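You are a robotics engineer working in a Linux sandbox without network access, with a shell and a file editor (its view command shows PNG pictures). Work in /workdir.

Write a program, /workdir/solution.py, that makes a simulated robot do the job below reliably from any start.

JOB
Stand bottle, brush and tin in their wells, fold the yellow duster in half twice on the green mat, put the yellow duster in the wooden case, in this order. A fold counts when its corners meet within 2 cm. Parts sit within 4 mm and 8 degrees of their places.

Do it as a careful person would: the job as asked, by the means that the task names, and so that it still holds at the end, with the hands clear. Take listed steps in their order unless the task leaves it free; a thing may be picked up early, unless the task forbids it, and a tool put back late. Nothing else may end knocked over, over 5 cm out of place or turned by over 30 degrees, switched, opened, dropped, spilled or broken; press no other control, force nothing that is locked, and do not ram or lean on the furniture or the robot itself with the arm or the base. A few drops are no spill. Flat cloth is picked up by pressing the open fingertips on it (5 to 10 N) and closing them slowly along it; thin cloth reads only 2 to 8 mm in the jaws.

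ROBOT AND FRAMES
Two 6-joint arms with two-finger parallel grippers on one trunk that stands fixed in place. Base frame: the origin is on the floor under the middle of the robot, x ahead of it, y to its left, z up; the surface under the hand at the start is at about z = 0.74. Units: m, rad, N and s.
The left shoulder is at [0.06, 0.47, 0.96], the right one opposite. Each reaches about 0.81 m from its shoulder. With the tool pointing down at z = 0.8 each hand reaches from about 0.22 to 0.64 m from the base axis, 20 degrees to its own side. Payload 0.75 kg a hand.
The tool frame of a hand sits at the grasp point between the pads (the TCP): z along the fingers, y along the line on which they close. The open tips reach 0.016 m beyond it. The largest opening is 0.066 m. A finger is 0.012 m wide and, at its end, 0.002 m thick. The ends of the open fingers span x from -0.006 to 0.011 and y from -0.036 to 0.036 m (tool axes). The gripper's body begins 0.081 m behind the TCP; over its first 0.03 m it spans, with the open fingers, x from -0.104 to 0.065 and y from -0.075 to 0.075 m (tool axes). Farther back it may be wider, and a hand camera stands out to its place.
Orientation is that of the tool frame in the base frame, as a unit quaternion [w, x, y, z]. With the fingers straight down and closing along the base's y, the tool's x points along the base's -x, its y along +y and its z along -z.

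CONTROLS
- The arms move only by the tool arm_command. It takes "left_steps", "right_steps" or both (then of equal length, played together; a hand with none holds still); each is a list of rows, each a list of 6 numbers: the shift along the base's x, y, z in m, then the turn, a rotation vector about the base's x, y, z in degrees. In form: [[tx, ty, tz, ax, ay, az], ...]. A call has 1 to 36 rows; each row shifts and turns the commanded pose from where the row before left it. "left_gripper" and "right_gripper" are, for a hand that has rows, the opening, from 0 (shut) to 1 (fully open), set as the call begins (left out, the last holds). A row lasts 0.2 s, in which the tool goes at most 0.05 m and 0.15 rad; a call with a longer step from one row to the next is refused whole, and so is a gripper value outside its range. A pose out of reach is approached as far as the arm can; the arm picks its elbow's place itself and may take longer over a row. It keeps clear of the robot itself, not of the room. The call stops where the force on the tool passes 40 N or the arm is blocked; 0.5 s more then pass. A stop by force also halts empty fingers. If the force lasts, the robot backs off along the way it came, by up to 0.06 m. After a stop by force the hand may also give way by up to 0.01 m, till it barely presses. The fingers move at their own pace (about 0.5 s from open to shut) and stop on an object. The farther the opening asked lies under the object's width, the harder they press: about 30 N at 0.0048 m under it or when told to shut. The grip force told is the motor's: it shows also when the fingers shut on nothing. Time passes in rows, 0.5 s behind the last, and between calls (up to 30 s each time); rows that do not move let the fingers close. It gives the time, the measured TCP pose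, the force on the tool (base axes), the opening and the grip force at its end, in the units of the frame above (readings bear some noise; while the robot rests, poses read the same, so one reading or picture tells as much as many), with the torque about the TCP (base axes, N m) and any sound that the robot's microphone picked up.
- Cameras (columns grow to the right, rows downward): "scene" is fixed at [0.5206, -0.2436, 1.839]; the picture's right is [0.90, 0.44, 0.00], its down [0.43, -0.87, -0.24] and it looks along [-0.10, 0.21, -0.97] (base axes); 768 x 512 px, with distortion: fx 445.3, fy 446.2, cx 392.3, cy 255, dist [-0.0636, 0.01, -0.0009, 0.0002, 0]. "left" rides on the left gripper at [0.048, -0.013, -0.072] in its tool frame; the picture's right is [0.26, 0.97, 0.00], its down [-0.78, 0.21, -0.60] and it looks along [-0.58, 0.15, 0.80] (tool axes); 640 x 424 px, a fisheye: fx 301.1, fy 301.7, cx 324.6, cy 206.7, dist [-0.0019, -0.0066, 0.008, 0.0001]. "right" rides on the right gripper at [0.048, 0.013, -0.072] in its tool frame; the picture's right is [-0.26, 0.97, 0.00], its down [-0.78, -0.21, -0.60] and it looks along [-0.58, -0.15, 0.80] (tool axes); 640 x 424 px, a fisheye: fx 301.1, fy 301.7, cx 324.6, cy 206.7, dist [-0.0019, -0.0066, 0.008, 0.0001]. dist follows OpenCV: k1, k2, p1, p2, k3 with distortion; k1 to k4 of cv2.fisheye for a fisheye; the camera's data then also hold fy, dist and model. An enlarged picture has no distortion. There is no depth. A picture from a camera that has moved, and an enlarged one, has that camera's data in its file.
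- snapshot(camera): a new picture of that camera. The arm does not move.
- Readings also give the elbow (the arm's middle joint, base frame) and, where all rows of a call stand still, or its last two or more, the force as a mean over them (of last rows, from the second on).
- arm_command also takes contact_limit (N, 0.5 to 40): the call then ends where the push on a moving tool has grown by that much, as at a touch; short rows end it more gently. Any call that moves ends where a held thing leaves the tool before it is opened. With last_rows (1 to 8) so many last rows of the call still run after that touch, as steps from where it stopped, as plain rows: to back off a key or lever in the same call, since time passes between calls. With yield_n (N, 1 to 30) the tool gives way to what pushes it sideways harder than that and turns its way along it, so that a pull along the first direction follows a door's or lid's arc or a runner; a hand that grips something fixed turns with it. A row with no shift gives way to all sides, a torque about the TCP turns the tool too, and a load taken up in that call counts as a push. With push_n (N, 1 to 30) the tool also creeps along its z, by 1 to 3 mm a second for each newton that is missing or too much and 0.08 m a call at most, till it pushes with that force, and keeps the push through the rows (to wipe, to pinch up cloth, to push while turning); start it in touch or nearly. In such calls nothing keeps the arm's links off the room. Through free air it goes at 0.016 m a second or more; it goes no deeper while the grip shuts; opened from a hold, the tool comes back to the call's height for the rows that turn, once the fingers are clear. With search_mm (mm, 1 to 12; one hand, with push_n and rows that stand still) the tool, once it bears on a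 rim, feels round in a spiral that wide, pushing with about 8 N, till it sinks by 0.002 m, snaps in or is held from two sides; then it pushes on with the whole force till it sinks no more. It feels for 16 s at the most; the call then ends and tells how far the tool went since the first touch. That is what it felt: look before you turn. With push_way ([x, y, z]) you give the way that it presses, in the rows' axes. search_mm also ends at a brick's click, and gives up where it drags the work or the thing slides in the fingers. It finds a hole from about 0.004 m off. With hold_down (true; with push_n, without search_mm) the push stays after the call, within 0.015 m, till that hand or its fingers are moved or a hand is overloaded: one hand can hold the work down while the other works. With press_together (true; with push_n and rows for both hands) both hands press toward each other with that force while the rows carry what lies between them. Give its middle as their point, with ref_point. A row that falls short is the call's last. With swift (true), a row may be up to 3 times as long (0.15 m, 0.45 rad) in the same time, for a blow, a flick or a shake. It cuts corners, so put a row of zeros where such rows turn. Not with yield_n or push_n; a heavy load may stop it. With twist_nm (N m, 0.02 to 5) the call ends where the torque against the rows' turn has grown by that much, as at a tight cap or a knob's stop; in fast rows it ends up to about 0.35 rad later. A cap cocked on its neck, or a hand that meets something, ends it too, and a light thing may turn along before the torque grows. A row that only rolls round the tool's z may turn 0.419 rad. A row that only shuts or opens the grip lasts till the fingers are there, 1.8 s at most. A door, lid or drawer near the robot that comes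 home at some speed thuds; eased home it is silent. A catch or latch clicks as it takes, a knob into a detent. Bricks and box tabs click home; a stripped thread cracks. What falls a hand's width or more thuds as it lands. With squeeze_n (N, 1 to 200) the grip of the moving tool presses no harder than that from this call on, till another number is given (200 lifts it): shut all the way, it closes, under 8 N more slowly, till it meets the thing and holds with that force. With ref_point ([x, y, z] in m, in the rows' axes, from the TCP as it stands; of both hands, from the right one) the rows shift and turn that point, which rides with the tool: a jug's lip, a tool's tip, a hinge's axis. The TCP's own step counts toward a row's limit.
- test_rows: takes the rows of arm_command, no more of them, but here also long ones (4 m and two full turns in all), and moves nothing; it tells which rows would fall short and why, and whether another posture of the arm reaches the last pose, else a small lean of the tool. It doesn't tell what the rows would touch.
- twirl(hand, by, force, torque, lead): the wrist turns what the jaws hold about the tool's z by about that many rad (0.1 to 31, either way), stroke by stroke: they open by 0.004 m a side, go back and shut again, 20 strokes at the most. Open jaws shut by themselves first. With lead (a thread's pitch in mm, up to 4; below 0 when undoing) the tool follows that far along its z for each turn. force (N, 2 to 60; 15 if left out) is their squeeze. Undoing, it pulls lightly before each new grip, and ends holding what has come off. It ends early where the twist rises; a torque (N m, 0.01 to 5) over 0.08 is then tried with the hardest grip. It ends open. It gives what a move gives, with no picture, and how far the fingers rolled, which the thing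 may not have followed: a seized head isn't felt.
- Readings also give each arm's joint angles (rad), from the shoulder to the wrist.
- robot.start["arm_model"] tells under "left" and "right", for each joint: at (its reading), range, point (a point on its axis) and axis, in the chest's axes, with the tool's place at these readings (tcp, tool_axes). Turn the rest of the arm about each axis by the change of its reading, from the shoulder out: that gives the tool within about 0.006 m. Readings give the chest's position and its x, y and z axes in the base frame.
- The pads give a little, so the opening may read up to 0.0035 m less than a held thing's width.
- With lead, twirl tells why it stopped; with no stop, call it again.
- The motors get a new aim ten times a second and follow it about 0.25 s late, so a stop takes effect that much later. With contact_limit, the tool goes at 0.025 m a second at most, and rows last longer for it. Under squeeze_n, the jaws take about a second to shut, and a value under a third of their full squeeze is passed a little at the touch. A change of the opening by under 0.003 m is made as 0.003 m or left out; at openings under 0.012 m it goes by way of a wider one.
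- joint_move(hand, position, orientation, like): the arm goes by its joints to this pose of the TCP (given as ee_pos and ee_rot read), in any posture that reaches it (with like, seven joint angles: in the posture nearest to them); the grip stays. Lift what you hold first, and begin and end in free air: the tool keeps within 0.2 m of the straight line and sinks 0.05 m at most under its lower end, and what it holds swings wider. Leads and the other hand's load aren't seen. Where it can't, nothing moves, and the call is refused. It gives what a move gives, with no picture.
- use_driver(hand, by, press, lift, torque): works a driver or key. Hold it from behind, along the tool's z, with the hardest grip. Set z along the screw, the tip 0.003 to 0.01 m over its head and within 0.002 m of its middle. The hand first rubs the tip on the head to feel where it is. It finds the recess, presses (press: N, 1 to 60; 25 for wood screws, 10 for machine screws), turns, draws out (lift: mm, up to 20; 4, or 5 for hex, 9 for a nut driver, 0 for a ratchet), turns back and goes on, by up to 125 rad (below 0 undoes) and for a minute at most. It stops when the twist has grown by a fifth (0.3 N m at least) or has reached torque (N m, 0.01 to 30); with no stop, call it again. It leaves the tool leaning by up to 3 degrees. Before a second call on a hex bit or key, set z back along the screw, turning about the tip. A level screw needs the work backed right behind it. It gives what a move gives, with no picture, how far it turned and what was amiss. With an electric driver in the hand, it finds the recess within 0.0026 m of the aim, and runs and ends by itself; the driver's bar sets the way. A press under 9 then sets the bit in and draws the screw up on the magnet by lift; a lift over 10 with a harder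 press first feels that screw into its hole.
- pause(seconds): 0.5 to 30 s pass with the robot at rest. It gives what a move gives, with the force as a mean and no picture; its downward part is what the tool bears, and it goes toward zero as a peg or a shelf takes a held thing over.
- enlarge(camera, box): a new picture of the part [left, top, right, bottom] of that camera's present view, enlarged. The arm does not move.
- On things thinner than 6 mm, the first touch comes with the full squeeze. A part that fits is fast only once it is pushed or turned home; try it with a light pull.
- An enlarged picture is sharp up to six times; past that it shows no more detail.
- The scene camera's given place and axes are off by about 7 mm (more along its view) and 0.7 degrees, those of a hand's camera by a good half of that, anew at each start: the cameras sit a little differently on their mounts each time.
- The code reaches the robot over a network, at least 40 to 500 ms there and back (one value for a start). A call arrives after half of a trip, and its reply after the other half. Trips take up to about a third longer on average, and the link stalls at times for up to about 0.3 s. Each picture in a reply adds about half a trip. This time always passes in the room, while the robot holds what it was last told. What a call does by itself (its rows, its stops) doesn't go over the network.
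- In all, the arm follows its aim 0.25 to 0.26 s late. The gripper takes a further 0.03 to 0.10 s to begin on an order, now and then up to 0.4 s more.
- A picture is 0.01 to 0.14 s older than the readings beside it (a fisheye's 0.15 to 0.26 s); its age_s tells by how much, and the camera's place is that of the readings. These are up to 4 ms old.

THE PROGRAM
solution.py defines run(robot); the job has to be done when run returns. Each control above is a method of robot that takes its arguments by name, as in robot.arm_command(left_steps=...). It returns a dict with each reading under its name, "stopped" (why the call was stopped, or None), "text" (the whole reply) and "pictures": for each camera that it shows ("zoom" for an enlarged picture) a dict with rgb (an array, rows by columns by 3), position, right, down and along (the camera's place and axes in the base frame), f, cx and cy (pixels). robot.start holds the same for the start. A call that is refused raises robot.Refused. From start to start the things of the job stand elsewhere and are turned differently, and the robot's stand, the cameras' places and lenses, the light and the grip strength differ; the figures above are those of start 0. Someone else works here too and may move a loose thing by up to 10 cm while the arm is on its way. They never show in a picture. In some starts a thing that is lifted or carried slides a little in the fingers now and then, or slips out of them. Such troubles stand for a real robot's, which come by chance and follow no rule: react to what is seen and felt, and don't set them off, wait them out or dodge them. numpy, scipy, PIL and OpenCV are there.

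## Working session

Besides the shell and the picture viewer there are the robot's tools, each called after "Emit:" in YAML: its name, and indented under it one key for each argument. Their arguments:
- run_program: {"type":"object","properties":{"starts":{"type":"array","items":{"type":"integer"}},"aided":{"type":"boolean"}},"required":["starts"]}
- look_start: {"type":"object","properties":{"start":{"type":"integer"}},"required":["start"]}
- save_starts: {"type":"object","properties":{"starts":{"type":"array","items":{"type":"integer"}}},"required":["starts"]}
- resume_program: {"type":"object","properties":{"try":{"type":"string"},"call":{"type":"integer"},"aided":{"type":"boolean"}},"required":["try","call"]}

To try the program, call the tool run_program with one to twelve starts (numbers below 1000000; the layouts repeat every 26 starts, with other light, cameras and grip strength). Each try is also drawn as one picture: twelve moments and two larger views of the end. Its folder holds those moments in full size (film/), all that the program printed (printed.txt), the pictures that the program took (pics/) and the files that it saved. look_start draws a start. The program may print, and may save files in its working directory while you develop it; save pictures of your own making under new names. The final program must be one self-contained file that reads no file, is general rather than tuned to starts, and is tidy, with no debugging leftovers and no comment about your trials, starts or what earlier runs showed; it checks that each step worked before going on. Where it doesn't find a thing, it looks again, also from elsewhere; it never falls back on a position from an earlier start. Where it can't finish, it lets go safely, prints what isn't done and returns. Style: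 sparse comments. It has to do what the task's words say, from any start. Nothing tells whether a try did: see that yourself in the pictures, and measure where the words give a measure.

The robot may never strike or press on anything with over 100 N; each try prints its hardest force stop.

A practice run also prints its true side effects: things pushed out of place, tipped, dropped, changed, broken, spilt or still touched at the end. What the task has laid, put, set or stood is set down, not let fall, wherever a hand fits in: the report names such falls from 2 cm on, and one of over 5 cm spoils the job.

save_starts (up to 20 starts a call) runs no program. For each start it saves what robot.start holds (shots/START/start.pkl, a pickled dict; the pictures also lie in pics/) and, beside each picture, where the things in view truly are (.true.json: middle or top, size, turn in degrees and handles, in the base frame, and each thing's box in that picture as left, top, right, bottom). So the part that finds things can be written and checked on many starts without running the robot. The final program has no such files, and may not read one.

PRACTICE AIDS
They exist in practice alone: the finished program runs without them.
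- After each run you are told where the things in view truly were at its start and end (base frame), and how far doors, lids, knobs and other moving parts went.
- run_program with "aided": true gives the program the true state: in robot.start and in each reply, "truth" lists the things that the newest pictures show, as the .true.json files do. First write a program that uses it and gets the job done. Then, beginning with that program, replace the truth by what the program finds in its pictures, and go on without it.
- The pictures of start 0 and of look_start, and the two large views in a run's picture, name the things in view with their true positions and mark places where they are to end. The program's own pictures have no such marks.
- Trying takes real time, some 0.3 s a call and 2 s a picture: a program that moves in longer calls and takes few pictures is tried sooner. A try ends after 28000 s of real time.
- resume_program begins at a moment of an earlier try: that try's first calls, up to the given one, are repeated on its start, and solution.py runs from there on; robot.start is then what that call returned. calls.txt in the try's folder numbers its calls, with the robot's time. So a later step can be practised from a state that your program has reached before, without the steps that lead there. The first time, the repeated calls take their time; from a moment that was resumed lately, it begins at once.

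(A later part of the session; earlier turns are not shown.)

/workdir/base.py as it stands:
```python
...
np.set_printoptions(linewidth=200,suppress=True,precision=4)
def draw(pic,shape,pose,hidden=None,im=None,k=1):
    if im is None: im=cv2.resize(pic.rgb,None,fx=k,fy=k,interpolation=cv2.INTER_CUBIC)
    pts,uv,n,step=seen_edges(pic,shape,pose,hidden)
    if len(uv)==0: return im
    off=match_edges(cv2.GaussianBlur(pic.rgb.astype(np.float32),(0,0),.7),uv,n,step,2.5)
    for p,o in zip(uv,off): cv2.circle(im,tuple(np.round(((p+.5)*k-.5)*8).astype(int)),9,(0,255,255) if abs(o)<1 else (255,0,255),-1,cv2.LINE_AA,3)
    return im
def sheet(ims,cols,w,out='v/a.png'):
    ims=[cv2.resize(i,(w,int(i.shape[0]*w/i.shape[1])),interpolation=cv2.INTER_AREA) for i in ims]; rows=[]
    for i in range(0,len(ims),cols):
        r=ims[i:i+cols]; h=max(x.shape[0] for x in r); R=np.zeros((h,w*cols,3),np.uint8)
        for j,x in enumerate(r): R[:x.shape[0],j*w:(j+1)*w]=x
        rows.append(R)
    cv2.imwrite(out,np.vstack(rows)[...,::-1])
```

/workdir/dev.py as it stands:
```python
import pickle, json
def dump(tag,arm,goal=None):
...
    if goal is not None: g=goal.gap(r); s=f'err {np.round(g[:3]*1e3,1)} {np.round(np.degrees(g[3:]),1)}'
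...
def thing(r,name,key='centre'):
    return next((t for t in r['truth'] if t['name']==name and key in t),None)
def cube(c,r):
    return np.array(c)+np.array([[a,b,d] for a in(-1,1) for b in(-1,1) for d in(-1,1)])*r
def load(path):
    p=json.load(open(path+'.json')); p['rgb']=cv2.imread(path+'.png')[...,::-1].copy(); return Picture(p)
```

```bash
cd /workdir && ls && wc -l src/*.py dev.py base.py && cat src/a_geom.py src/b_arm.py
```

```text
__pycache__
base.py
dev.py
e1.py
e2.py
kin.py
lib0.py
mk.sh
mont.py
pics
runs
shots
solution.py
src
start0
t1.py
t10.py
t11.py
t12.py
t13.py
t2.py
t3.py
t4.py
t5.py
t6.py
t7.py
t8.py
t9.py
v
  171 src/a_geom.py
  172 src/b_arm.py
  215 src/c_fit.py
  157 src/d_survey.py
   11 dev.py
   16 base.py
  742 total
import cv2
import numpy as np
from scipy.optimize import least_squares
from scipy.spatial.transform import Rotation

TABLE = 0.74
UP = np.array([0.0, 0.0, 1.0])
SHOULDER = {"left": np.array([0.06, 0.47, 0.96]), "right": np.array([0.06, -0.47, 0.96])}
UPPER_ARM, ELBOW_KINK = np.hypot(0.3, 0.06), np.arctan2(0.06, 0.3)
FOREARM, HAND = 0.3, 0.1997


class Trouble(Exception):
    """A step that could not be done."""


# ---------------------------------------------------------------- geometry

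def unit(v):
    return v / (np.linalg.norm(v, axis=-1, keepdims=True) + 1e-12)


def norm(v):
    return np.linalg.norm(v, axis=-1)


def rot(v):
    return cv2.Rodrigues(np.asarray(v, float))[0]


def rotvec(R):
    return Rotation.from_matrix(R).as_rotvec()


def rot_y(a):
    c, s = np.cos(a), np.sin(a)
    return np.array([[c, 0, s], [0, 1, 0], [-s, 0, c]])


def rot_z(a):
    c, s = np.cos(a), np.sin(a)
    return np.array([[c, -s, 0], [s, c, 0], [0, 0, 1]])


def wrap(a, period=2 * np.pi):
    return (a + period / 2) % period - period / 2


def heading(v):
    return np.arctan2(v[1], v[0])


def flat(a):
    return np.array([np.cos(a), np.sin(a), 0.0])


def at_height(p, z):
    return np.array([p[0], p[1], z])


class Pose:
    def __init__(self, p=(0, 0, 0), R=np.eye(3)):
        self.p, self.R = np.array(p, float), np.array(R, float)

    def __matmul__(self, other):
        if isinstance(other, Pose):
            return Pose(self.p + self.R @ other.p, self.R @ other.R)
        return np.asarray(other, float) @ self.R.T + self.p

    def __add__(self, shift):
        return Pose(self.p + shift, self.R)

    def inv(self):
        return Pose(-self.R.T @ self.p, self.R.T)

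    def nudged(self, x):
        return Pose(self.p + x[:3], rot(x[3:6]) @ self.R)

    def gap(self, other):
        return np.r_[other.p - self.p, rotvec(other.R @ self.R.T)]

    def toward(self, other, t):
        return self.nudged(self.gap(other) * t)

    @property
    def yaw(self):
        return heading(self.R[:, 0])

    @property
    def lean(self):
        return np.arccos(np.clip(self.R[2, 2], -1, 1))


def tool_axes(yaw, tilt=0.0):
    """Fingers closing level and across the heading yaw, leaning toward it by tilt."""
    return rot_z(yaw) @ rot_y(-tilt) @ np.diag([-1.0, 1.0, -1.0])


def forward(side, q):
    R = rot_z(q[0])
    p = SHOULDER[side] + R @ rot_y(q[1]) @ [0.06, 0, 0.3]
    R = R @ rot_y(q[1] + q[2])
    p = p + R[:, 2] * FOREARM
    R = R @ rot_z(q[3]) @ rot_y(q[4]) @ rot_z(q[5])
    return Pose(p + R[:, 2] * HAND, R)


def inverse(side, pose):
    """Joint angles for a pose; out of reach, those of the stretched arm."""
    w = pose.p - pose.R[:, 2] * HAND - SHOULDER[side]
    waist, r = heading(w), np.hypot(w[0], w[1])
    bend = np.arccos(np.clip((w @ w - UPPER_ARM ** 2 - FOREARM ** 2) / (2 * UPPER_ARM * FOREARM), -1, 1))
    lift = np.arctan2(r, w[2]) - np.arctan2(FOREARM * np.sin(bend), UPPER_ARM + FOREARM * np.cos(bend))
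    M = (rot_z(waist) @ rot_y(lift + bend)).T @ pose.R
    return np.array([waist, lift - ELBOW_KINK, bend + ELBOW_KINK, np.arctan2(M[1, 2], M[0, 2]),
                     np.arccos(np.clip(M[2, 2], -1, 1)), np.arctan2(M[2, 1], -M[2, 0])])


class Picture:
    def __init__(self, data):
        self.rgb = np.asarray(data["rgb"])
        u, _, v = np.linalg.svd(np.array([data["right"], data["down"], data["along"]], float).T)
        self.told = self.pose = Pose(data["position"], u @ v)
        self.focal = np.array([data["f"], data.get("fy", data["f"])], float)
        self.middle = np.array([data["cx"], data["cy"]], float)
        self.model = data.get("model")
        self.dist = np.array(data.get("dist", np.zeros(5)), float)
        self.size = np.array(self.rgb.shape[1::-1])

    def project(self, points, pose=None):
        pose = pose or self.pose
        c = (np.asarray(points, float) - pose.p) @ pose.R
        xy, z = c[..., :2], c[..., 2:]
        if self.model == "fisheye":
            r = norm(xy)[..., None] + 1e-12
            t = np.arctan2(r, z)
            xy = xy / r * t * (1 + np.polyval(np.r_[self.dist[3::-1], 0], t * t))
        else:
            xy = xy / np.maximum(z, 1e-3)
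            if self.dist.any():
                k1, k2, p1, p2, k3 = self.dist
                r2 = (xy ** 2).sum(-1, keepdims=True)
                skew = 2 * xy * (xy @ [p2, p1])[..., None] + r2 * [p2, p1]
                xy = xy * (1 + np.polyval([k3, k2, k1, 0], np.minimum(r2, 1.5))) + skew
        return xy * self.focal + self.middle

    def rays(self, pixels):
        pixels = np.asarray(pixels, float)
        q = ((pixels - self.middle) / self.focal).reshape(-1, 1, 2)
        if self.model == "fisheye":
            q = cv2.fisheye.undistortPoints(q, np.eye(3), self.dist[:4])
        elif self.dist.any():
            q = cv2.undistortPoints(q, np.eye(3), self.dist)
        d = np.c_[q.reshape(-1, 2), np.ones(len(q))] @ self.pose.R.T
        return unit(d).reshape(pixels.shape[:-1] + (3,))

    def on_plane(self, pixels, z):
        d = self.rays(pixels)
        return self.pose.p + d * (z - self.pose.p[2]) / np.minimum(d[..., 2:], -1e-3)

    def holds(self, pixels, margin=0):
        inside = ((pixels >= margin) & (pixels <= self.size - 1 - margin)).all(-1)
        if self.model == "fisheye":
            inside &= norm(pixels - self.middle) < 315 - margin
        return inside

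    def box(self, points, margin=0):
        uv = self.project(points)
        low = np.clip(uv.min(0) - margin, 0, self.size - 24)
        high = np.clip(uv.max(0) + margin, low + 24, self.size)
        return [int(v) for v in np.r_[low, high]]


# ---------------------------------------------------------------- arms

JOINT_PLAY = np.array([0.5, 0.5, 1.0, 2.0, 2.0, 3.0]) / 1e3
FULL_OPEN = 0.066


def friction_leads(q):
    """How far the command has to lead joints that turn back, and joints that turn ahead."""
    wrist = UPPER_ARM * np.sin(q[1] + ELBOW_KINK) + FOREARM * np.sin(q[1] + q[2])
    hand = HAND * (np.sin(q[1] + q[2]) * np.cos(q[4]) + np.cos(q[1] + q[2]) * np.sin(q[4]) * np.cos(q[3]))
    return np.array([[-2.0, -3 - 74 * wrist - 23 * hand, -14.0, -3.0, -3.5, -3.5],
                     [1.5, 9 - 26 * wrist - 25 * hand, -1.0, 3.0, 3.5, 3.0]]) / 1e3


def slack(q):
    """How far a posture is from the stretched arm, the straight wrist and the joints' ends (rad)."""
    return min(q[2] - 0.5, 2.9 - q[2], q[4] - 0.3, 2.1 - q[4], 2.9 - abs(q[3]), 2.9 - abs(q[5]), 1.15 - q[1])


class Arm:
    """One arm. Poses and joint angles are the true ones: the readings corrected by the surveyed offsets."""

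    def __init__(self, rig, side):
        self.rig, self.side = rig, side
        self.sign = 1 if side == "left" else -1
        self.offsets, self.mount_error = np.zeros(6), np.zeros(6)
        self.mount = self.read.inv() @ Picture(rig.state["pictures"][side]).told
        self.way, self.learned = np.zeros(6), np.zeros((2, 6))
        self.command, self.q = self.read, self.joints

    def reading(self, name):
        return self.rig.state[f"{self.side}_{name}"]

    @property
    def read(self):
        w, x, y, z = self.reading("ee_rot")
        return Pose(self.reading("ee_pos"), Rotation.from_quat([x, y, z, w]).as_matrix())

    @property
    def joints(self):
        return inverse(self.side, self.read) + self.offsets

    @property
    def pose(self):
        return forward(self.side, self.joints)

    @property
    def aim(self):
        return forward(self.side, self.q)

    @property
    def width(self):
        return self.reading("grip_width")

    @property
    def camera(self):
        return self.mount.nudged(self.mount_error)

    def rebase(self, learn=True):
        """Take up the path from where the arm has got to; a free arm also shows its friction."""
        self.q = self.joints
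        lead = inverse(self.side, self.command) + self.offsets - self.q
        back, ahead = friction_leads(self.q) + self.learned
        way = 2 * (lead - back) / np.maximum(ahead - back, 1e-3) - 1
        if learn:
            way = np.where(np.abs(self.way) == 1, self.way * 2, way)
            self.learned += [(way < -1) * (lead - back), (way > 1) * (lead - ahead)]
            overlap = np.maximum(np.diff(friction_leads(self.q) + self.learned, axis=0)[0] * -1 + 1e-3, 0)
            self.learned += [-overlap * (way > 1), overlap * (way < -1)]
        self.way = np.clip(way, -1, 1)

    def resync(self):
        self.command = self.read
        self.learned[:] = 0
        self.rebase(learn=False)

    def commands(self, path):
        out = []
        for q in path:
            self.way = np.clip(self.way + (q - self.q) / JOINT_PLAY, -1, 1)
            self.q = q
            back, ahead = friction_leads(q) + self.learned
            out.append(forward(self.side, q - self.offsets + back + (ahead - back) * (self.way + 1) / 2))
        return out

    def line(self, poses, step=0.04):
        """Joint path along straight lines through the poses."""
        path, last = [], self.aim
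        for pose in poses:
            gap = last.gap(pose)
            n = int(max(norm(gap[:3]) / step, norm(gap[3:]) / min(0.12, 6 * step))) + 1
            path += [inverse(self.side, last.nudged(gap * (i + 1) / n)) for i in range(n)]
            last = pose
        return path

    def swing(self, pose, step=0.04):
        """Joint path straight through joint space."""
        goal = inverse(self.side, pose)
        fine = [forward(self.side, q) for q in np.linspace(self.q, goal, 9)]
        gaps = np.array([a.gap(b) for a, b in zip(fine, fine[1:])])
        n = int(8 * max(norm(gaps[:, :3]).max() / step, norm(gaps[:, 3:]).max() / min(0.13, 4 * step))) + 1
        return list(np.linspace(self.q, goal, n + 1)[1:])

    def follow(self, poses, step=0.04, free=True, **options):
        if free:
            self.rebase()
        return self.rig.play({self: self.line(poses, step)}, **options)

    def settle(self, pose, within=0.001, tries=4):
        for _ in range(tries):
            gap = self.pose.gap(pose)
            if norm(gap[:3]) < within and norm(gap[3:]) < 0.012:
                break
            self.follow([pose], 0.01)

    def grip(self, width, rows=1, **options):
        return self.rig.play({self: [self.q] * rows}, grips={self: width}, **options)

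    def look(self, points=None):
        """A picture from this hand, enlarged on the points if there are any."""
        pic = Picture(self.rig.robot.snapshot(camera=self.side)["pictures"][self.side])
        pic.q = inverse(self.side, pic.told @ self.mount.inv())
        pic.tool = forward(self.side, pic.q + self.offsets)
        pic.pose = pic.tool @ self.camera
        return pic


class Rig:
    def __init__(self, robot):
        self.robot, self.state = robot, robot.start
        self.left, self.right = self.arms = Arm(self, "left"), Arm(self, "right")
        self.overview = Picture(robot.start["pictures"]["scene"])

    def play(self, paths, grips=None, rest=0, **options):
        """Run joint paths side by side; returns why they were stopped, or None."""
        n = max(len(path) for path in paths.values()) + rest
        poses = {arm: arm.commands(path + path[-1:] * (n - len(path))) for arm, path in paths.items()}
        rows = {arm: [] for arm in paths}
        for i in range(n):
            gaps = {arm: arm.command.gap(poses[arm][i]) for arm in paths}
            parts = int(max(max(norm(g[:3]) / 0.049, norm(g[3:]) / 0.147) for g in gaps.values())) + 1
            for arm, g in gaps.items():
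                rows[arm] += [[round(float(v) / parts, 7) for v in np.r_[g[:3], np.degrees(g[3:])]]] * parts
                arm.command = poses[arm][i]
        options.update({arm.side + "_gripper": float(np.clip(w / FULL_OPEN, 0, 1)) for arm, w in (grips or {}).items()})
        for i in range(0, len(next(iter(rows.values()))), 36):
            self.state = self.robot.arm_command(**{a.side + "_steps": r[i:i + 36] for a, r in rows.items()}, **options)
            if self.state["stopped"]:
                for arm in paths:
                    arm.resync()
                return self.state["stopped"]
        return None

    def travel(self, goals, step=0.04, **options):
        for arm in goals:
            arm.rebase()
        return self.play({arm: arm.swing(pose, step) for arm, pose in goals.items()}, **options)

    def park(self, *arms, **options):
        return self.travel({a: Pose([0.24, a.sign * 0.66, 1.0], tool_axes(a.sign * 0.3)) for a in arms or self.arms},
                           **options)

    def look(self, points=None):
        """A picture from the scene camera, enlarged on the points if there are any."""
        if points is None:
            pic = Picture(self.robot.snapshot(camera="scene")["pictures"]["scene"])
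        else:
            pic = Picture(self.robot.enlarge(camera="scene", box=self.overview.box(points, 3))["pictures"]["zoom"])
        pic.pose = self.overview.pose
        return pic
```

```bash
cd /workdir && cat src/c_fit.py src/d_survey.py
```

```text
# ---------------------------------------------------------------- fitting shapes to pictures

def tones(rgb):
    """Log red/green, log green/blue and log brightness."""
    v = np.log(np.asarray(rgb, np.float32) + 6)
    return np.stack([v[..., 0] - v[..., 1], v[..., 1] - v[..., 2], v.mean(-1)], -1)


def sample(image, pixels):
    uv = np.asarray(pixels, np.float32)
    grid = uv.reshape(len(uv), -1, 2)
    out = cv2.remap(image, grid[..., 0], grid[..., 1], cv2.INTER_LINEAR, borderMode=cv2.BORDER_REPLICATE)
    return out.reshape(uv.shape[:-1] + image.shape[2:])


class Edges:
    """Points on a shape's edges, with their direction, a way into the shape and the tone step to expect."""

    def __init__(self):
        self.parts = []

    def add(self, points, along, inward, step, keep=True):
        rows = np.hstack([np.broadcast_to(v, points.shape) for v in (points, along, inward, step)])
        self.parts.append(rows[np.broadcast_to(keep, len(rows))])

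    def table(self):
        return np.vstack(self.parts).reshape(-1, 4, 3).transpose(1, 0, 2)


class Fit:
    def __init__(self, pose, info, share, count, error):
        self.pose, self.info, self.share, self.count, self.error = pose, info, share, count, error


def seen_edges(pic, shape, pose, hidden):
    points, along, inward, step = shape(pose.inv() @ pic.pose.p).table()
    uv = pic.project(pose @ points)
    t = unit(pic.project(pose @ (points + 1e-4 * along)) - uv)
    n = t[:, ::-1] * [-1, 1]
    n *= np.sign(((pic.project(pose @ (points + 1e-4 * inward)) - uv) * n).sum(1))[:, None]
    keep = pic.holds(uv, 4) & ((pose @ points - pic.pose.p) @ pic.pose.R[:, 2] > 0.01)
    if hidden is not None:
        keep &= sample(hidden, uv) == 0
    return points[keep], uv[keep], n[keep], step[keep]


def pixel_slopes(pic, pose, points, uv, spread):
    return np.stack([pic.project(pose.nudged(s * 1e-3) @ points) - uv for s in spread.T], -1) * 1e3


def search_shape(pic, shape, pose, spread, hidden):
    """Cross-entropy search, coarse to fine, for the pose whose edges show the expected contrast."""
    rng = np.random.default_rng(0)
    k = spread.shape[1]
    mean, cov = np.zeros(k), np.eye(k)
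    for _ in range(7):
        at = pose.nudged(spread @ mean)
        points, uv, n, step = seen_edges(pic, shape, at, hidden)
        if len(points) < 12:
            break
        few = slice(None, None, len(points) // 160 + 1)
        points, uv, n, step = points[few], uv[few], n[few], step[few]
        slopes = pixel_slopes(pic, at, points, uv, spread)
        tries = rng.multivariate_normal(np.zeros(k), cov, 900)
        moves = np.einsum("ijk,mk->mij", slopes, tries)
        scale = np.clip(0.5 * np.sqrt(((moves * n).sum(-1) ** 2).mean()), 1.5, 12)
        image = tones(cv2.GaussianBlur(pic.rgb, (0, 0), scale / 2))
        contrast = sample(image, uv + moves + scale * n) - sample(image, uv + moves - scale * n)
        score = np.clip((contrast * step).sum(-1), -0.3, 1).mean(1) - 0.002 * ((tries + mean) ** 2).sum(1)
        best = tries[np.argsort(-score)[:40]]
        mean, cov = mean + best.mean(0), 0.8 * np.cov(best.T).reshape(k, k) + 0.12 * cov
    return mean


def match_edges(image, uv, n, step, reach):
    """Offset along each normal of the nearest edge with the expected tone step; NaN where there is none."""
    s = np.arange(-reach - 2, reach + 2.25, 0.5)
    line = uv[:, None] + s[:, None] * n[:, None]
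    side = n[:, None, ::-1] * [-1, 1]
    rgb = sum(sample(image, line + d * side) for d in (-1.5, -0.5, 0.5, 1.5)) / 4
    tone = (tones(rgb) * step[:, None]).sum(-1)
    contrast = tone[:, 8:] - tone[:, :-8]
    slope = norm(rgb[:, 6:-2] - rgb[:, 2:-6])
    s = s[4:-4]
    peak = (slope[:, 1:-1] >= slope[:, :-2]) & (slope[:, 1:-1] > slope[:, 2:]) & (contrast[:, 1:-1] > 0.35)
    worth = np.minimum(contrast, 1.5) * np.sqrt(slope) * np.exp(-0.7 * (s / reach) ** 2)
    i, rows = np.where(peak, worth[:, 1:-1], -1).argmax(1) + 1, np.arange(len(uv))
    a, b, c = slope[rows, i - 1], slope[rows, i], slope[rows, i + 1]
    return np.where(peak.any(1), s[i] + 0.25 * (c - a) / np.maximum(2 * b - a - c, 1e-6), np.nan)


def fit_shape(pic, shape, pose, spread, hidden=None, search=True):
    """Fit a shape to a picture. The columns of spread are the likely shifts and turns of its pose."""
    spread = np.diag(spread) if np.ndim(spread) == 1 else spread
    spread = spread[:, norm(spread.T) > 0]
    u = search_shape(pic, shape, pose, spread, hidden) if search else np.zeros(spread.shape[1])
    image = cv2.GaussianBlur(pic.rgb.astype(np.float32), (0, 0), 0.7)
    for reach in (6, 4, 3, 2.5):
        at = pose.nudged(spread @ u)
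        points, uv, n, step = seen_edges(pic, shape, at, hidden)
        offset = match_edges(image, uv, n, step, reach) if len(points) else np.zeros(0)
        found = np.isfinite(offset)
        if found.sum() < 8:
            return Fit(pose, np.zeros((6, 6)), 0.0, 0, np.inf)
        full = np.einsum("ijk,ij->ik", pixel_slopes(pic, at, points, uv, np.eye(6) * 0.01), n)[found] * 100
        slopes, offset, du = full @ spread, offset[found], np.zeros(len(u))
        for width in np.array([1, 0.6, 0.4, 0.3]) * reach:
            weight = 0.25 / (1 + ((offset - slopes @ du) / width) ** 2) ** 2
            normal = slopes.T @ (slopes * weight[:, None]) + np.eye(len(u))
            du = np.linalg.solve(normal, slopes.T @ (weight * offset) - u)
        u = u + du
    left = np.abs(offset - slopes @ du)
    good = left < 1.5
    return Fit(pose.nudged(spread @ u), full.T @ (full * weight[:, None]), good.sum() / len(points),
               int(good.sum()), np.sqrt(np.mean(np.minimum(left, 1.5) ** 2)))


def sway(pic, pose, shift, turn):
    """The spread of a shape's seeming pose that comes from an uncertain camera."""
    spread = np.diag([shift] * 3 + [turn] * 3)
    spread[:3, 3:] = turn * np.cross(np.eye(3), pose.p - pic.pose.p).T
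    return spread


# ---------------------------------------------------------------- shapes of the case and the parts

CASE_HALF, CASE_HIGH, WALL, FLOOR = np.array([0.13, 0.105]), 0.028, 0.006, 0.005
INSERT_X, INSERT_TOP = 0.0672, 0.019
WELL_X = 0.097
WELL_Y = {"bottle": 0.0735, "brush": 0.0019, "tin": -0.0716}
PLAY = 0.0013
BOTTLE_R, TIN_R = 0.016, 0.02
BRUSH_HALF = np.array([0.04, 0.015])

WOOD_ON_MAT = np.array([3.0, 0, 0])
FOAM_ON_WOOD = np.array([-3.0, -2.5, -0.4])
LIGHTER = np.array([0, 0, 4.0])


def ring(radius, z, n=40):
    a = np.arange(n) * 2 * np.pi / n
    out = np.c_[np.cos(a), np.sin(a), 0 * a]
    return out * radius + UP * z, np.cross(UP, out), out


def rectangle(half, z, gap=0.004, trim=0.003):
    rows = []
    for k in range(4):
        out, along = flat(k * np.pi / 2), flat((k + 1) * np.pi / 2)
        length = half[1 - k % 2] - trim
        for s in np.linspace(-length, length, int(2 * length / gap) + 1):
            rows.append([out * half[k % 2] + along * s + UP * z, along, out])
    return np.array(rows).transpose(1, 0, 2)


def grazing(eye, points, along, out, radius):
    """The outline of a rounded edge whose axis runs through the points."""
    n = unit(np.cross(along, points - eye))
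    n *= np.sign((n * out).sum(1))[:, None]
    return points + radius * n, n


RIM = rectangle(CASE_HALF - WALL / 2, CASE_HIGH - WALL / 2, 0.006, 0.008)
FOOT = rectangle(CASE_HALF - WALL / 2, WALL / 2, 0.006, 0.008)
INSERT_HALF = np.array([(CASE_HALF[0] - WALL - INSERT_X) / 2, CASE_HALF[1] - WALL])
INSERT = rectangle(INSERT_HALF, INSERT_TOP, 0.003)
WELL_RIMS = {"bottle": ring(BOTTLE_R + PLAY, INSERT_TOP), "tin": ring(TIN_R + PLAY, INSERT_TOP, 48),
             "brush": rectangle(BRUSH_HALF[::-1] + PLAY, INSERT_TOP, 0.003)}


def facing(eye, points, out):
    return (unit(eye - points) * out).sum(1)


def case_shape(eye, filled=()):
    edges = Edges()
    points, along, out = RIM
    outline, n = grazing(eye, points, along, out, WALL / 2)
    edges.add(outline, along, -n, WOOD_ON_MAT, facing(eye, outline, out) < -0.02)
    points, along, out = FOOT
    edges.add(grazing(eye, points, along, -UP, WALL / 2)[0], along, UP, WOOD_ON_MAT, facing(eye, points, out) > 0.1)

    def at_level(points, z):
        return points + (eye - points) * ((z - points[:, 2]) / (eye[2] - points[:, 2]))[:, None]

    def over_rim(points):
        return (np.abs(at_level(points, CASE_HIGH - 0.001)[:, :2]) < CASE_HALF - WALL + 1e-4).all(1)

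    points, along, out = INSERT
    points = points + [INSERT_X + INSERT_HALF[0], 0, 0]
    front = (out[:, 0] < -0.5) & (facing(eye, points, out) > 0)
    edges.add(points, along, -out, FOAM_ON_WOOD, ~front & over_rim(points))
    edges.add(points, along, -out, LIGHTER, front & (facing(eye, points, out) > 0.2) & over_rim(points))
    points = points - UP * (INSERT_TOP - FLOOR)
    edges.add(points, along, UP, FOAM_ON_WOOD, front & over_rim(points))

    for name, (points, along, out) in WELL_RIMS.items():
        if name in filled:
            continue
        middle = np.array([WELL_X, WELL_Y[name], 0])

        def within(p):
            if name == "brush":
                return (np.abs(p - middle)[:, :2] < BRUSH_HALF[::-1] + PLAY).all(1)
            return norm((p - middle)[:, :2]) < norm(points[0, :2])

        top = points + middle
        low = top - UP * (INSERT_TOP - FLOOR)
        on_floor = within(at_level(top, FLOOR))
        edges.add(top, along, out, FOAM_ON_WOOD, on_floor & over_rim(top))
        edges.add(top, along, out, LIGHTER, ~on_floor & (np.abs(facing(eye, top, out)) > 0.2) & over_rim(top))
        edges.add(low, along, out, FOAM_ON_WOOD, within(at_level(low, INSERT_TOP)) & over_rim(low))
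    return edges


# ---------------------------------------------------------------- finding the case, and surveying the robot on it

def corners_of(middle, half):
    signs = np.array([[a, b, c] for a in (-1, 1) for b in (-1, 1) for c in (-1, 1)])
    return np.asarray(middle, float) + signs * half


class TopView:
    """A picture redrawn on a level plane; rows run along x, columns along y."""

    def __init__(self, pic, low, high, z, cell):
        self.low, self.z, self.cell = np.array(low[:2], float), z, cell
        x, y = np.meshgrid(np.arange(low[0], high[0], cell), np.arange(low[1], high[1], cell), indexing="ij")
        self.points = np.stack([x, y, 0 * x + z], -1)
        self.pixels = pic.project(self.points)
        self.seen = pic.holds(self.pixels) & ((self.points - pic.pose.p) @ pic.pose.R[:, 2] > 0)
        self.rgb = sample(pic.rgb, self.pixels)

    def point(self, column, row):
        return np.r_[self.low + self.cell * np.array([row, column]), self.z]


def case_guesses(pic):
    view = TopView(pic, [0.1, -0.5], [0.9, 0.6], TABLE + INSERT_TOP, 0.004)
    red, warm, _ = tones(cv2.GaussianBlur(view.rgb, (0, 0), 0.7)).transpose(2, 0, 1)
    green = np.clip((0.1 - red) / 0.12, 0, 1)
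    wood = np.clip((red + warm - 0.42) / 0.2, 0, 1) * np.clip((red - 0.15) / 0.1, 0, 1)
    foam = (1 - green) * np.clip((0.62 - red - warm) / 0.15, 0, 1)
    x, y = np.mgrid[-46:47, -46:47] * view.cell
    found = []
    for yaw in np.radians(np.arange(0, 360, 10)):
        u, v = x * np.cos(yaw) + y * np.sin(yaw), y * np.cos(yaw) - x * np.sin(yaw)
        out = np.maximum(np.abs(u) - CASE_HALF[0], np.abs(v) - CASE_HALF[1])
        holes = (np.abs(u - WELL_X) < 0.019) & (np.abs(v) < 0.092)
        zones = [(green, (out > 0.005) & (out < 0.02)), (wood, (out < -0.008) & (u < INSERT_X - 0.006)),
                 (foam, (out < -WALL) & (u > INSERT_X) & ~holes)]
        score = sum(cv2.filter2D(m * view.seen, -1, (z / z.sum()).astype(np.float32), borderType=0) for m, z in zones)
        _, best, _, at = cv2.minMaxLoc(score)
        found.append((best, Pose(at_height(view.point(*at), TABLE), rot_z(yaw))))
    return [pose for _, pose in sorted(found, key=lambda f: -f[0])[:4]]


def level_spread(shift, turn):
    return np.array([shift, shift, 0, 0, 0, turn])


def finger_shape(eye):
    edges = Edges()
    lines = [([5.9, 28.1, 3], [-11.5, 32.9, -45], 22, [1, 0, 0]), ([14, 30.7, 3], [19.7, 42.7, -25], 22, [-1, 0, 0]),
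             ([5.9, 28.1, 3], [14, 28.1, 3], 8, [0, 0, -1])]
    for mirror in ([1e-3, 1e-3, 1e-3], [1e-3, -1e-3, 1e-3]):
        for a, b, n, inward in lines:
            points = np.linspace(a, b, n + 2)[1:-1] * mirror
            edges.add(points, unit(points[1] - points[0]), inward, -0.6 * LIGHTER)
    return edges


def finger_mask(pic, width, grow=0.002):
    """Where the fingers hide the view of their hand's camera."""
    mask = np.zeros(pic.rgb.shape[:2], np.uint8)
    blade = np.array([[-1.5, 0, 16], [8.5, 0, 16], [8.5, 2, 16], [-17, 0, -58], [-17, 25, -58], [19, 0, -40],
                      [19, 22, -40]]) / 1e3
    root = corners_of([0.009, 0.015, -0.053], [0.026, 0.012, 0.008])
    for mirror in ([1, 1, 1], [1, -1, 1]):
        for part in (blade, root):
            points = (part + [0, width / 2, 0]) * mirror
            points = (points[:, None] + corners_of([0, 0, 0], grow)).reshape(-1, 3)
            hull = cv2.convexHull(np.clip(pic.project(pic.tool @ points), -3e3, 3e3).astype(np.int32))
            cv2.fillConvexPoly(mask, hull, 255)
    return mask


class Survey:
    """Joint offsets, camera mounts and the case's place, adjusted together to all sights of the case."""

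    SPREAD = np.r_[([0.015, 0.008, 0.008, 0.04, 0.02, 0.03] + [0.003] * 3 + [0.005] * 3) * 2,
                   [0.005] * 3, [0.008] * 3, 0.05, 0.05, 0.2]

    def __init__(self, rig, case):
        self.rig, self.first, self.case = rig, case, case
        self.sights, self.u = [], np.zeros(len(self.SPREAD))

    def add(self, pic, fit, arm=None, fingers=False):
        axes = np.kron(np.eye(2), pic.pose.R)
        doubt = np.linalg.inv(axes.T @ fit.info @ axes + np.eye(6)) + np.diag([0.0005] * 3 + [0.001] * 3) ** 2
        weights = np.linalg.cholesky(np.linalg.inv(doubt)).T
        self.sights.append((arm, arm and pic.q, fingers, pic.pose.inv() @ fit.pose, weights))

    def unpack(self, u):
        x = u * self.SPREAD
        return ({arm: x[12 * i:12 * i + 12] for i, arm in enumerate(self.rig.arms)},
                self.rig.overview.told.nudged(x[24:30]), self.first.nudged(np.r_[x[30:32], 0, 0, 0, x[32]]))

    def misfit(self, u):
        errors, overview, case = self.unpack(u)
        out = [u]
        for arm, q, fingers, seen, weights in self.sights:
            camera = arm.mount.nudged(errors[arm][6:]) if arm else overview
            if arm and not fingers:
                camera = forward(arm.side, q + errors[arm][:6]) @ camera
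            out.append(weights @ seen.gap(camera.inv() @ (Pose() if fingers else case)))
        return np.concatenate(out)

    def solve(self):
        self.u = least_squares(self.misfit, self.u, loss="soft_l1", f_scale=2.5, max_nfev=12).x
        errors, self.rig.overview.pose, self.case = self.unpack(self.u)
        for arm, x in errors.items():
            arm.q = arm.q + x[:6] - arm.offsets
            arm.offsets, arm.mount_error = x[:6], x[6:]

    def views(self, arm, count=5):
        """Reachable poses, as unlike as can be, from which the hand sees the case."""
        rng = np.random.default_rng(0)
        options = []
        for _ in range(700):
            axes = tool_axes(rng.uniform(-1.7, 1.7), rng.uniform(-0.15, 0.5)) @ rot_z(rng.uniform(-0.3, 0.3))
            sight = axes @ arm.mount.R @ unit(np.array([0, -0.33, 1]))
            eye = self.case @ [0.02, 0, 0] + rng.uniform(-0.04, 0.04, 3) * [1, 1, 0]
            eye = eye + sight * rng.uniform(0.21, 0.3) / min(sight[2], -0.1)
            pose = Pose(eye - axes @ arm.mount.p, axes)
            q = inverse(arm.side, pose)
            if slack(q) > 0.1 and pose.p[2] > TABLE + 0.14 and pose.p[0] > 0.27 and sight[2] < -0.55:
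                options.append(q)
        options, chosen = np.array(options), []
        while len(options) and len(chosen) < count:
            others = np.array(chosen or [options.mean(0)])
            chosen.append(options[norm(options[:, None] - others).min(1).argmax()])
        return [forward(arm.side, q) for q in sorted(chosen, key=lambda q: q[5])]

    def run(self):
        pic = self.rig.look(self.case @ corners_of([0, 0, 0.015], [0.15, 0.12, 0.015]))
        fit = fit_shape(pic, case_shape, self.case, sway(pic, self.case, 0.005, 0.008))
        if fit.share > 0.4:
            self.add(pic, fit)
        for arm in self.rig.arms[::-1]:
            for pose in self.views(arm):
                self.rig.travel({arm: pose}, rest=1)
                pic = arm.look()
                fit = fit_shape(pic, case_shape, self.case, sway(pic, self.case, 0.008, 0.045), finger_mask(pic, arm.width))
                print('sight', arm.side, round(fit.share, 2), fit.count)
                if fit.share > 0.55 and fit.count > 150:
                    self.add(pic, fit, arm)
                fit = fit_shape(pic, finger_shape, pic.tool, sway(pic, pic.tool, 0.003, 0.004))
                if fit.share > 0.8:
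                    self.add(pic, fit, arm, fingers=True)
            self.solve()
            self.rig.park(arm)


def find_case(rig):
    pic = rig.look()
    fits = [fit_shape(pic, case_shape, pose, level_spread(0.008, 0.08)) for pose in case_guesses(pic)]
    best = max(fits, key=lambda fit: fit.share)
    print('case', best.share, best.pose.p, best.pose.yaw)
    return best.pose if best.share > 0.4 else None
```

```bash
cd /workdir && cat dev.py base.py mk.sh mont.py e1.py e2.py; ls runs
```

```text
import pickle, json
def dump(tag,arm,goal=None):
    r=arm.pose; s=''
    if goal is not None: g=goal.gap(r); s=f'err {np.round(g[:3]*1e3,1)} {np.round(np.degrees(g[3:]),1)}'
    print(tag,arm.side[0],'t',arm.rig.state['t'],r.p.round(4),s,'F',arm.reading('force'),'w',arm.width,arm.rig.state['stopped'] or '')
def thing(r,name,key='centre'):
    return next((t for t in r['truth'] if t['name']==name and key in t),None)
def cube(c,r):
    return np.array(c)+np.array([[a,b,d] for a in(-1,1) for b in(-1,1) for d in(-1,1)])*r
def load(path):
    p=json.load(open(path+'.json')); p['rgb']=cv2.imread(path+'.png')[...,::-1].copy(); return Picture(p)
for _f in sorted(__import__('glob').glob('src/[a-y]_*.py'))+['dev.py']: exec(open('/workdir/'+_f).read())
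np.set_printoptions(linewidth=200,suppress=True,precision=4)
def draw(pic,shape,pose,hidden=None,im=None,k=1):
    if im is None: im=cv2.resize(pic.rgb,None,fx=k,fy=k,interpolation=cv2.INTER_CUBIC)
    pts,uv,n,step=seen_edges(pic,shape,pose,hidden)
    if len(uv)==0: return im
    off=match_edges(cv2.GaussianBlur(pic.rgb.astype(np.float32),(0,0),.7),uv,n,step,2.5)
    for p,o in zip(uv,off): cv2.circle(im,tuple(np.round(((p+.5)*k-.5)*8).astype(int)),9,(0,255,255) if abs(o)<1 else (255,0,255),-1,cv2.LINE_AA,3)
    return im
def sheet(ims,cols,w,out='v/a.png'):
    ims=[cv2.resize(i,(w,int(i.shape[0]*w/i.shape[1])),interpolation=cv2.INTER_AREA) for i in ims]; rows=[]
    for i in range(0,len(ims),cols):
        r=ims[i:i+cols]; h=max(x.shape[0] for x in r); R=np.zeros((h,w*cols,3),np.uint8)
        for j,x in enumerate(r): R[:x.shape[0],j*w:(j+1)*w]=x
        rows.append(R)
    cv2.imwrite(out,np.vstack(rows)[...,::-1])
#!/bin/bash
cd /workdir; cat src/[a-y]_*.py dev.py "$1" > solution.py; python3 -m py_compile solution.py
import sys
from PIL import Image, ImageDraw
def mont(out, files, cols=3, w=512):
    ims=[Image.open(f).convert('RGB') for f in files]
    ims=[im.resize((w,int(im.height*w/im.width)),Image.LANCZOS) for im in ims]
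    rows=[ims[i:i+cols] for i in range(0,len(ims),cols)]
    H=sum(max(im.height for im in r) for r in rows)
    W=Image.new('RGB',(w*cols,H)); y=0; k=0
    for r in rows:
        for i,im in enumerate(r):
            ImageDraw.Draw(im).text((4,4),files[k].split('/')[-1],fill=(255,0,255)); k+=1
            W.paste(im,(i*w,y))
        y+=max(im.height for im in r)
    W.save(out)
if __name__=='__main__':
    mont(sys.argv[1],sys.argv[4:],int(sys.argv[2]),int(sys.argv[3]))
def run(robot):
    rig=Rig(robot); sc=Picture(robot.start['pictures']['scene']); a=rig.right
    def zs(c,r):
        x=robot.enlarge(camera='scene',box=sc.box(cube(c,r))); t=thing(x,'yellow duster'); print('   corners',t and t['own_corners'],t and t['top_z'],t and t['lies_open'])
    rng=np.random.default_rng(0)
    P=Pose([.6,-.2,.86],tool_axes(.4,.5)); a.follow([P]); dump('big',a,P)
    for i in range(6):
        P=P+rng.uniform(-1,1,3)*.006
        for k in range(3):
            a.follow([P],step=0.01); dump(f'small{i}',a,P)
    c=np.array(thing(robot.start,'yellow duster')['own_corners']); mid=c.mean(0)
    e=(c[0]+c[1])/2; f=(c[2]+c[3])/2; d=unit(f-e)
    R=tool_axes(heading(d),0.0)
    g=at_height(e+d*0.02,TABLE+.016)
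    a.follow([Pose(g+UP*.08,R),Pose(g+UP*.02,R)]); a.settle(Pose(g+UP*.02,R)); dump('above',a)
    robot.snapshot(camera='right')
    for dz in (0.005,-0.005,-0.015,-0.025):
        a.follow([Pose(g+UP*dz,R)],step=0.004,free=False); dump(f'down{dz}',a,Pose(g,R))
    robot.snapshot(camera='right')
    for o in (.8,.6,.4,.2,0):
        a.grip(o,rows=1); dump(f'close{o}',a,Pose(g,R))
    robot.snapshot(camera='right')
    a.follow([Pose(g+UP*.05,R)],step=0.01,free=False); dump('lift',a)
    robot.snapshot(camera='right'); zs(mid,[.2,.2,0.02])
    L=norm(f-e)-0.04
    arc=[Pose(g+d*L/2*(1-np.cos(t))+UP*(0.02+L/2*0.9*np.sin(t)),tool_axes(heading(d),0.5*t/np.pi)) for t in np.linspace(0.4,np.pi,12)]
    a.follow(arc[:6],step=0.02); dump('arc',a); robot.snapshot(camera='right'); zs(mid,[.2,.2,0.02])
    a.follow(arc[6:],step=0.02); dump('arc',a); robot.snapshot(camera='right'); zs(mid,[.2,.2,0.02])
    a.grip(0.6); a.follow([arc[-1]+UP*.08],step=.02); a.follow([Pose([.3,-.45,.95],tool_axes(0))]); zs(mid,[.2,.2,0.02])
def run(robot):
    rig=Rig(robot); rig.park()
    sv=Survey(rig,find_case(rig)); sv.run()
    np.set_printoptions(precision=1,suppress=True,linewidth=200)
    for a in rig.arms: print(a.offsets*1e3,a.mount_error*1e3)
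    print('case',sv.case.p*1e3,np.degrees(sv.case.yaw),'scene',rig.overview.told.gap(rig.overview.pose)*1e3,'chi',np.sqrt(np.mean(sv.misfit(sv.u)**2)))
    out=[]
    for a in rig.arms:
        P=Pose([.4,a.sign*.2,.95],tool_axes(-a.sign*.5,.1)); rig.travel({a:P})
        for w in (.066,.05,.035,.02,0):
            a.grip(w,rows=3); p=a.look(); out.append((a.side,a.width,p.rgb,p.focal,p.middle,p.dist,a.camera.p,a.camera.R))
        a.grip(.066)
        rig.park(a)
    pickle.dump(out,open('sweep.pkl','wb'))
    a=rig.left; rng=np.random.default_rng(0)
    P=Pose([.6,.2,.87],tool_axes(-.4,.3)); rig.travel({a:P})
    for i in range(8):
        P=P+rng.uniform(-1,1,3)*.005; e=[]
        for k in range(4):
            a.follow([P],step=0.01); e.append((a.pose.p-P.p)*1e3)
        print(*e)
003_start0
004_start16
005_start16
005_start3
006_start27
006_start30
006_start35
007_start0
008_start10
008_start3
```

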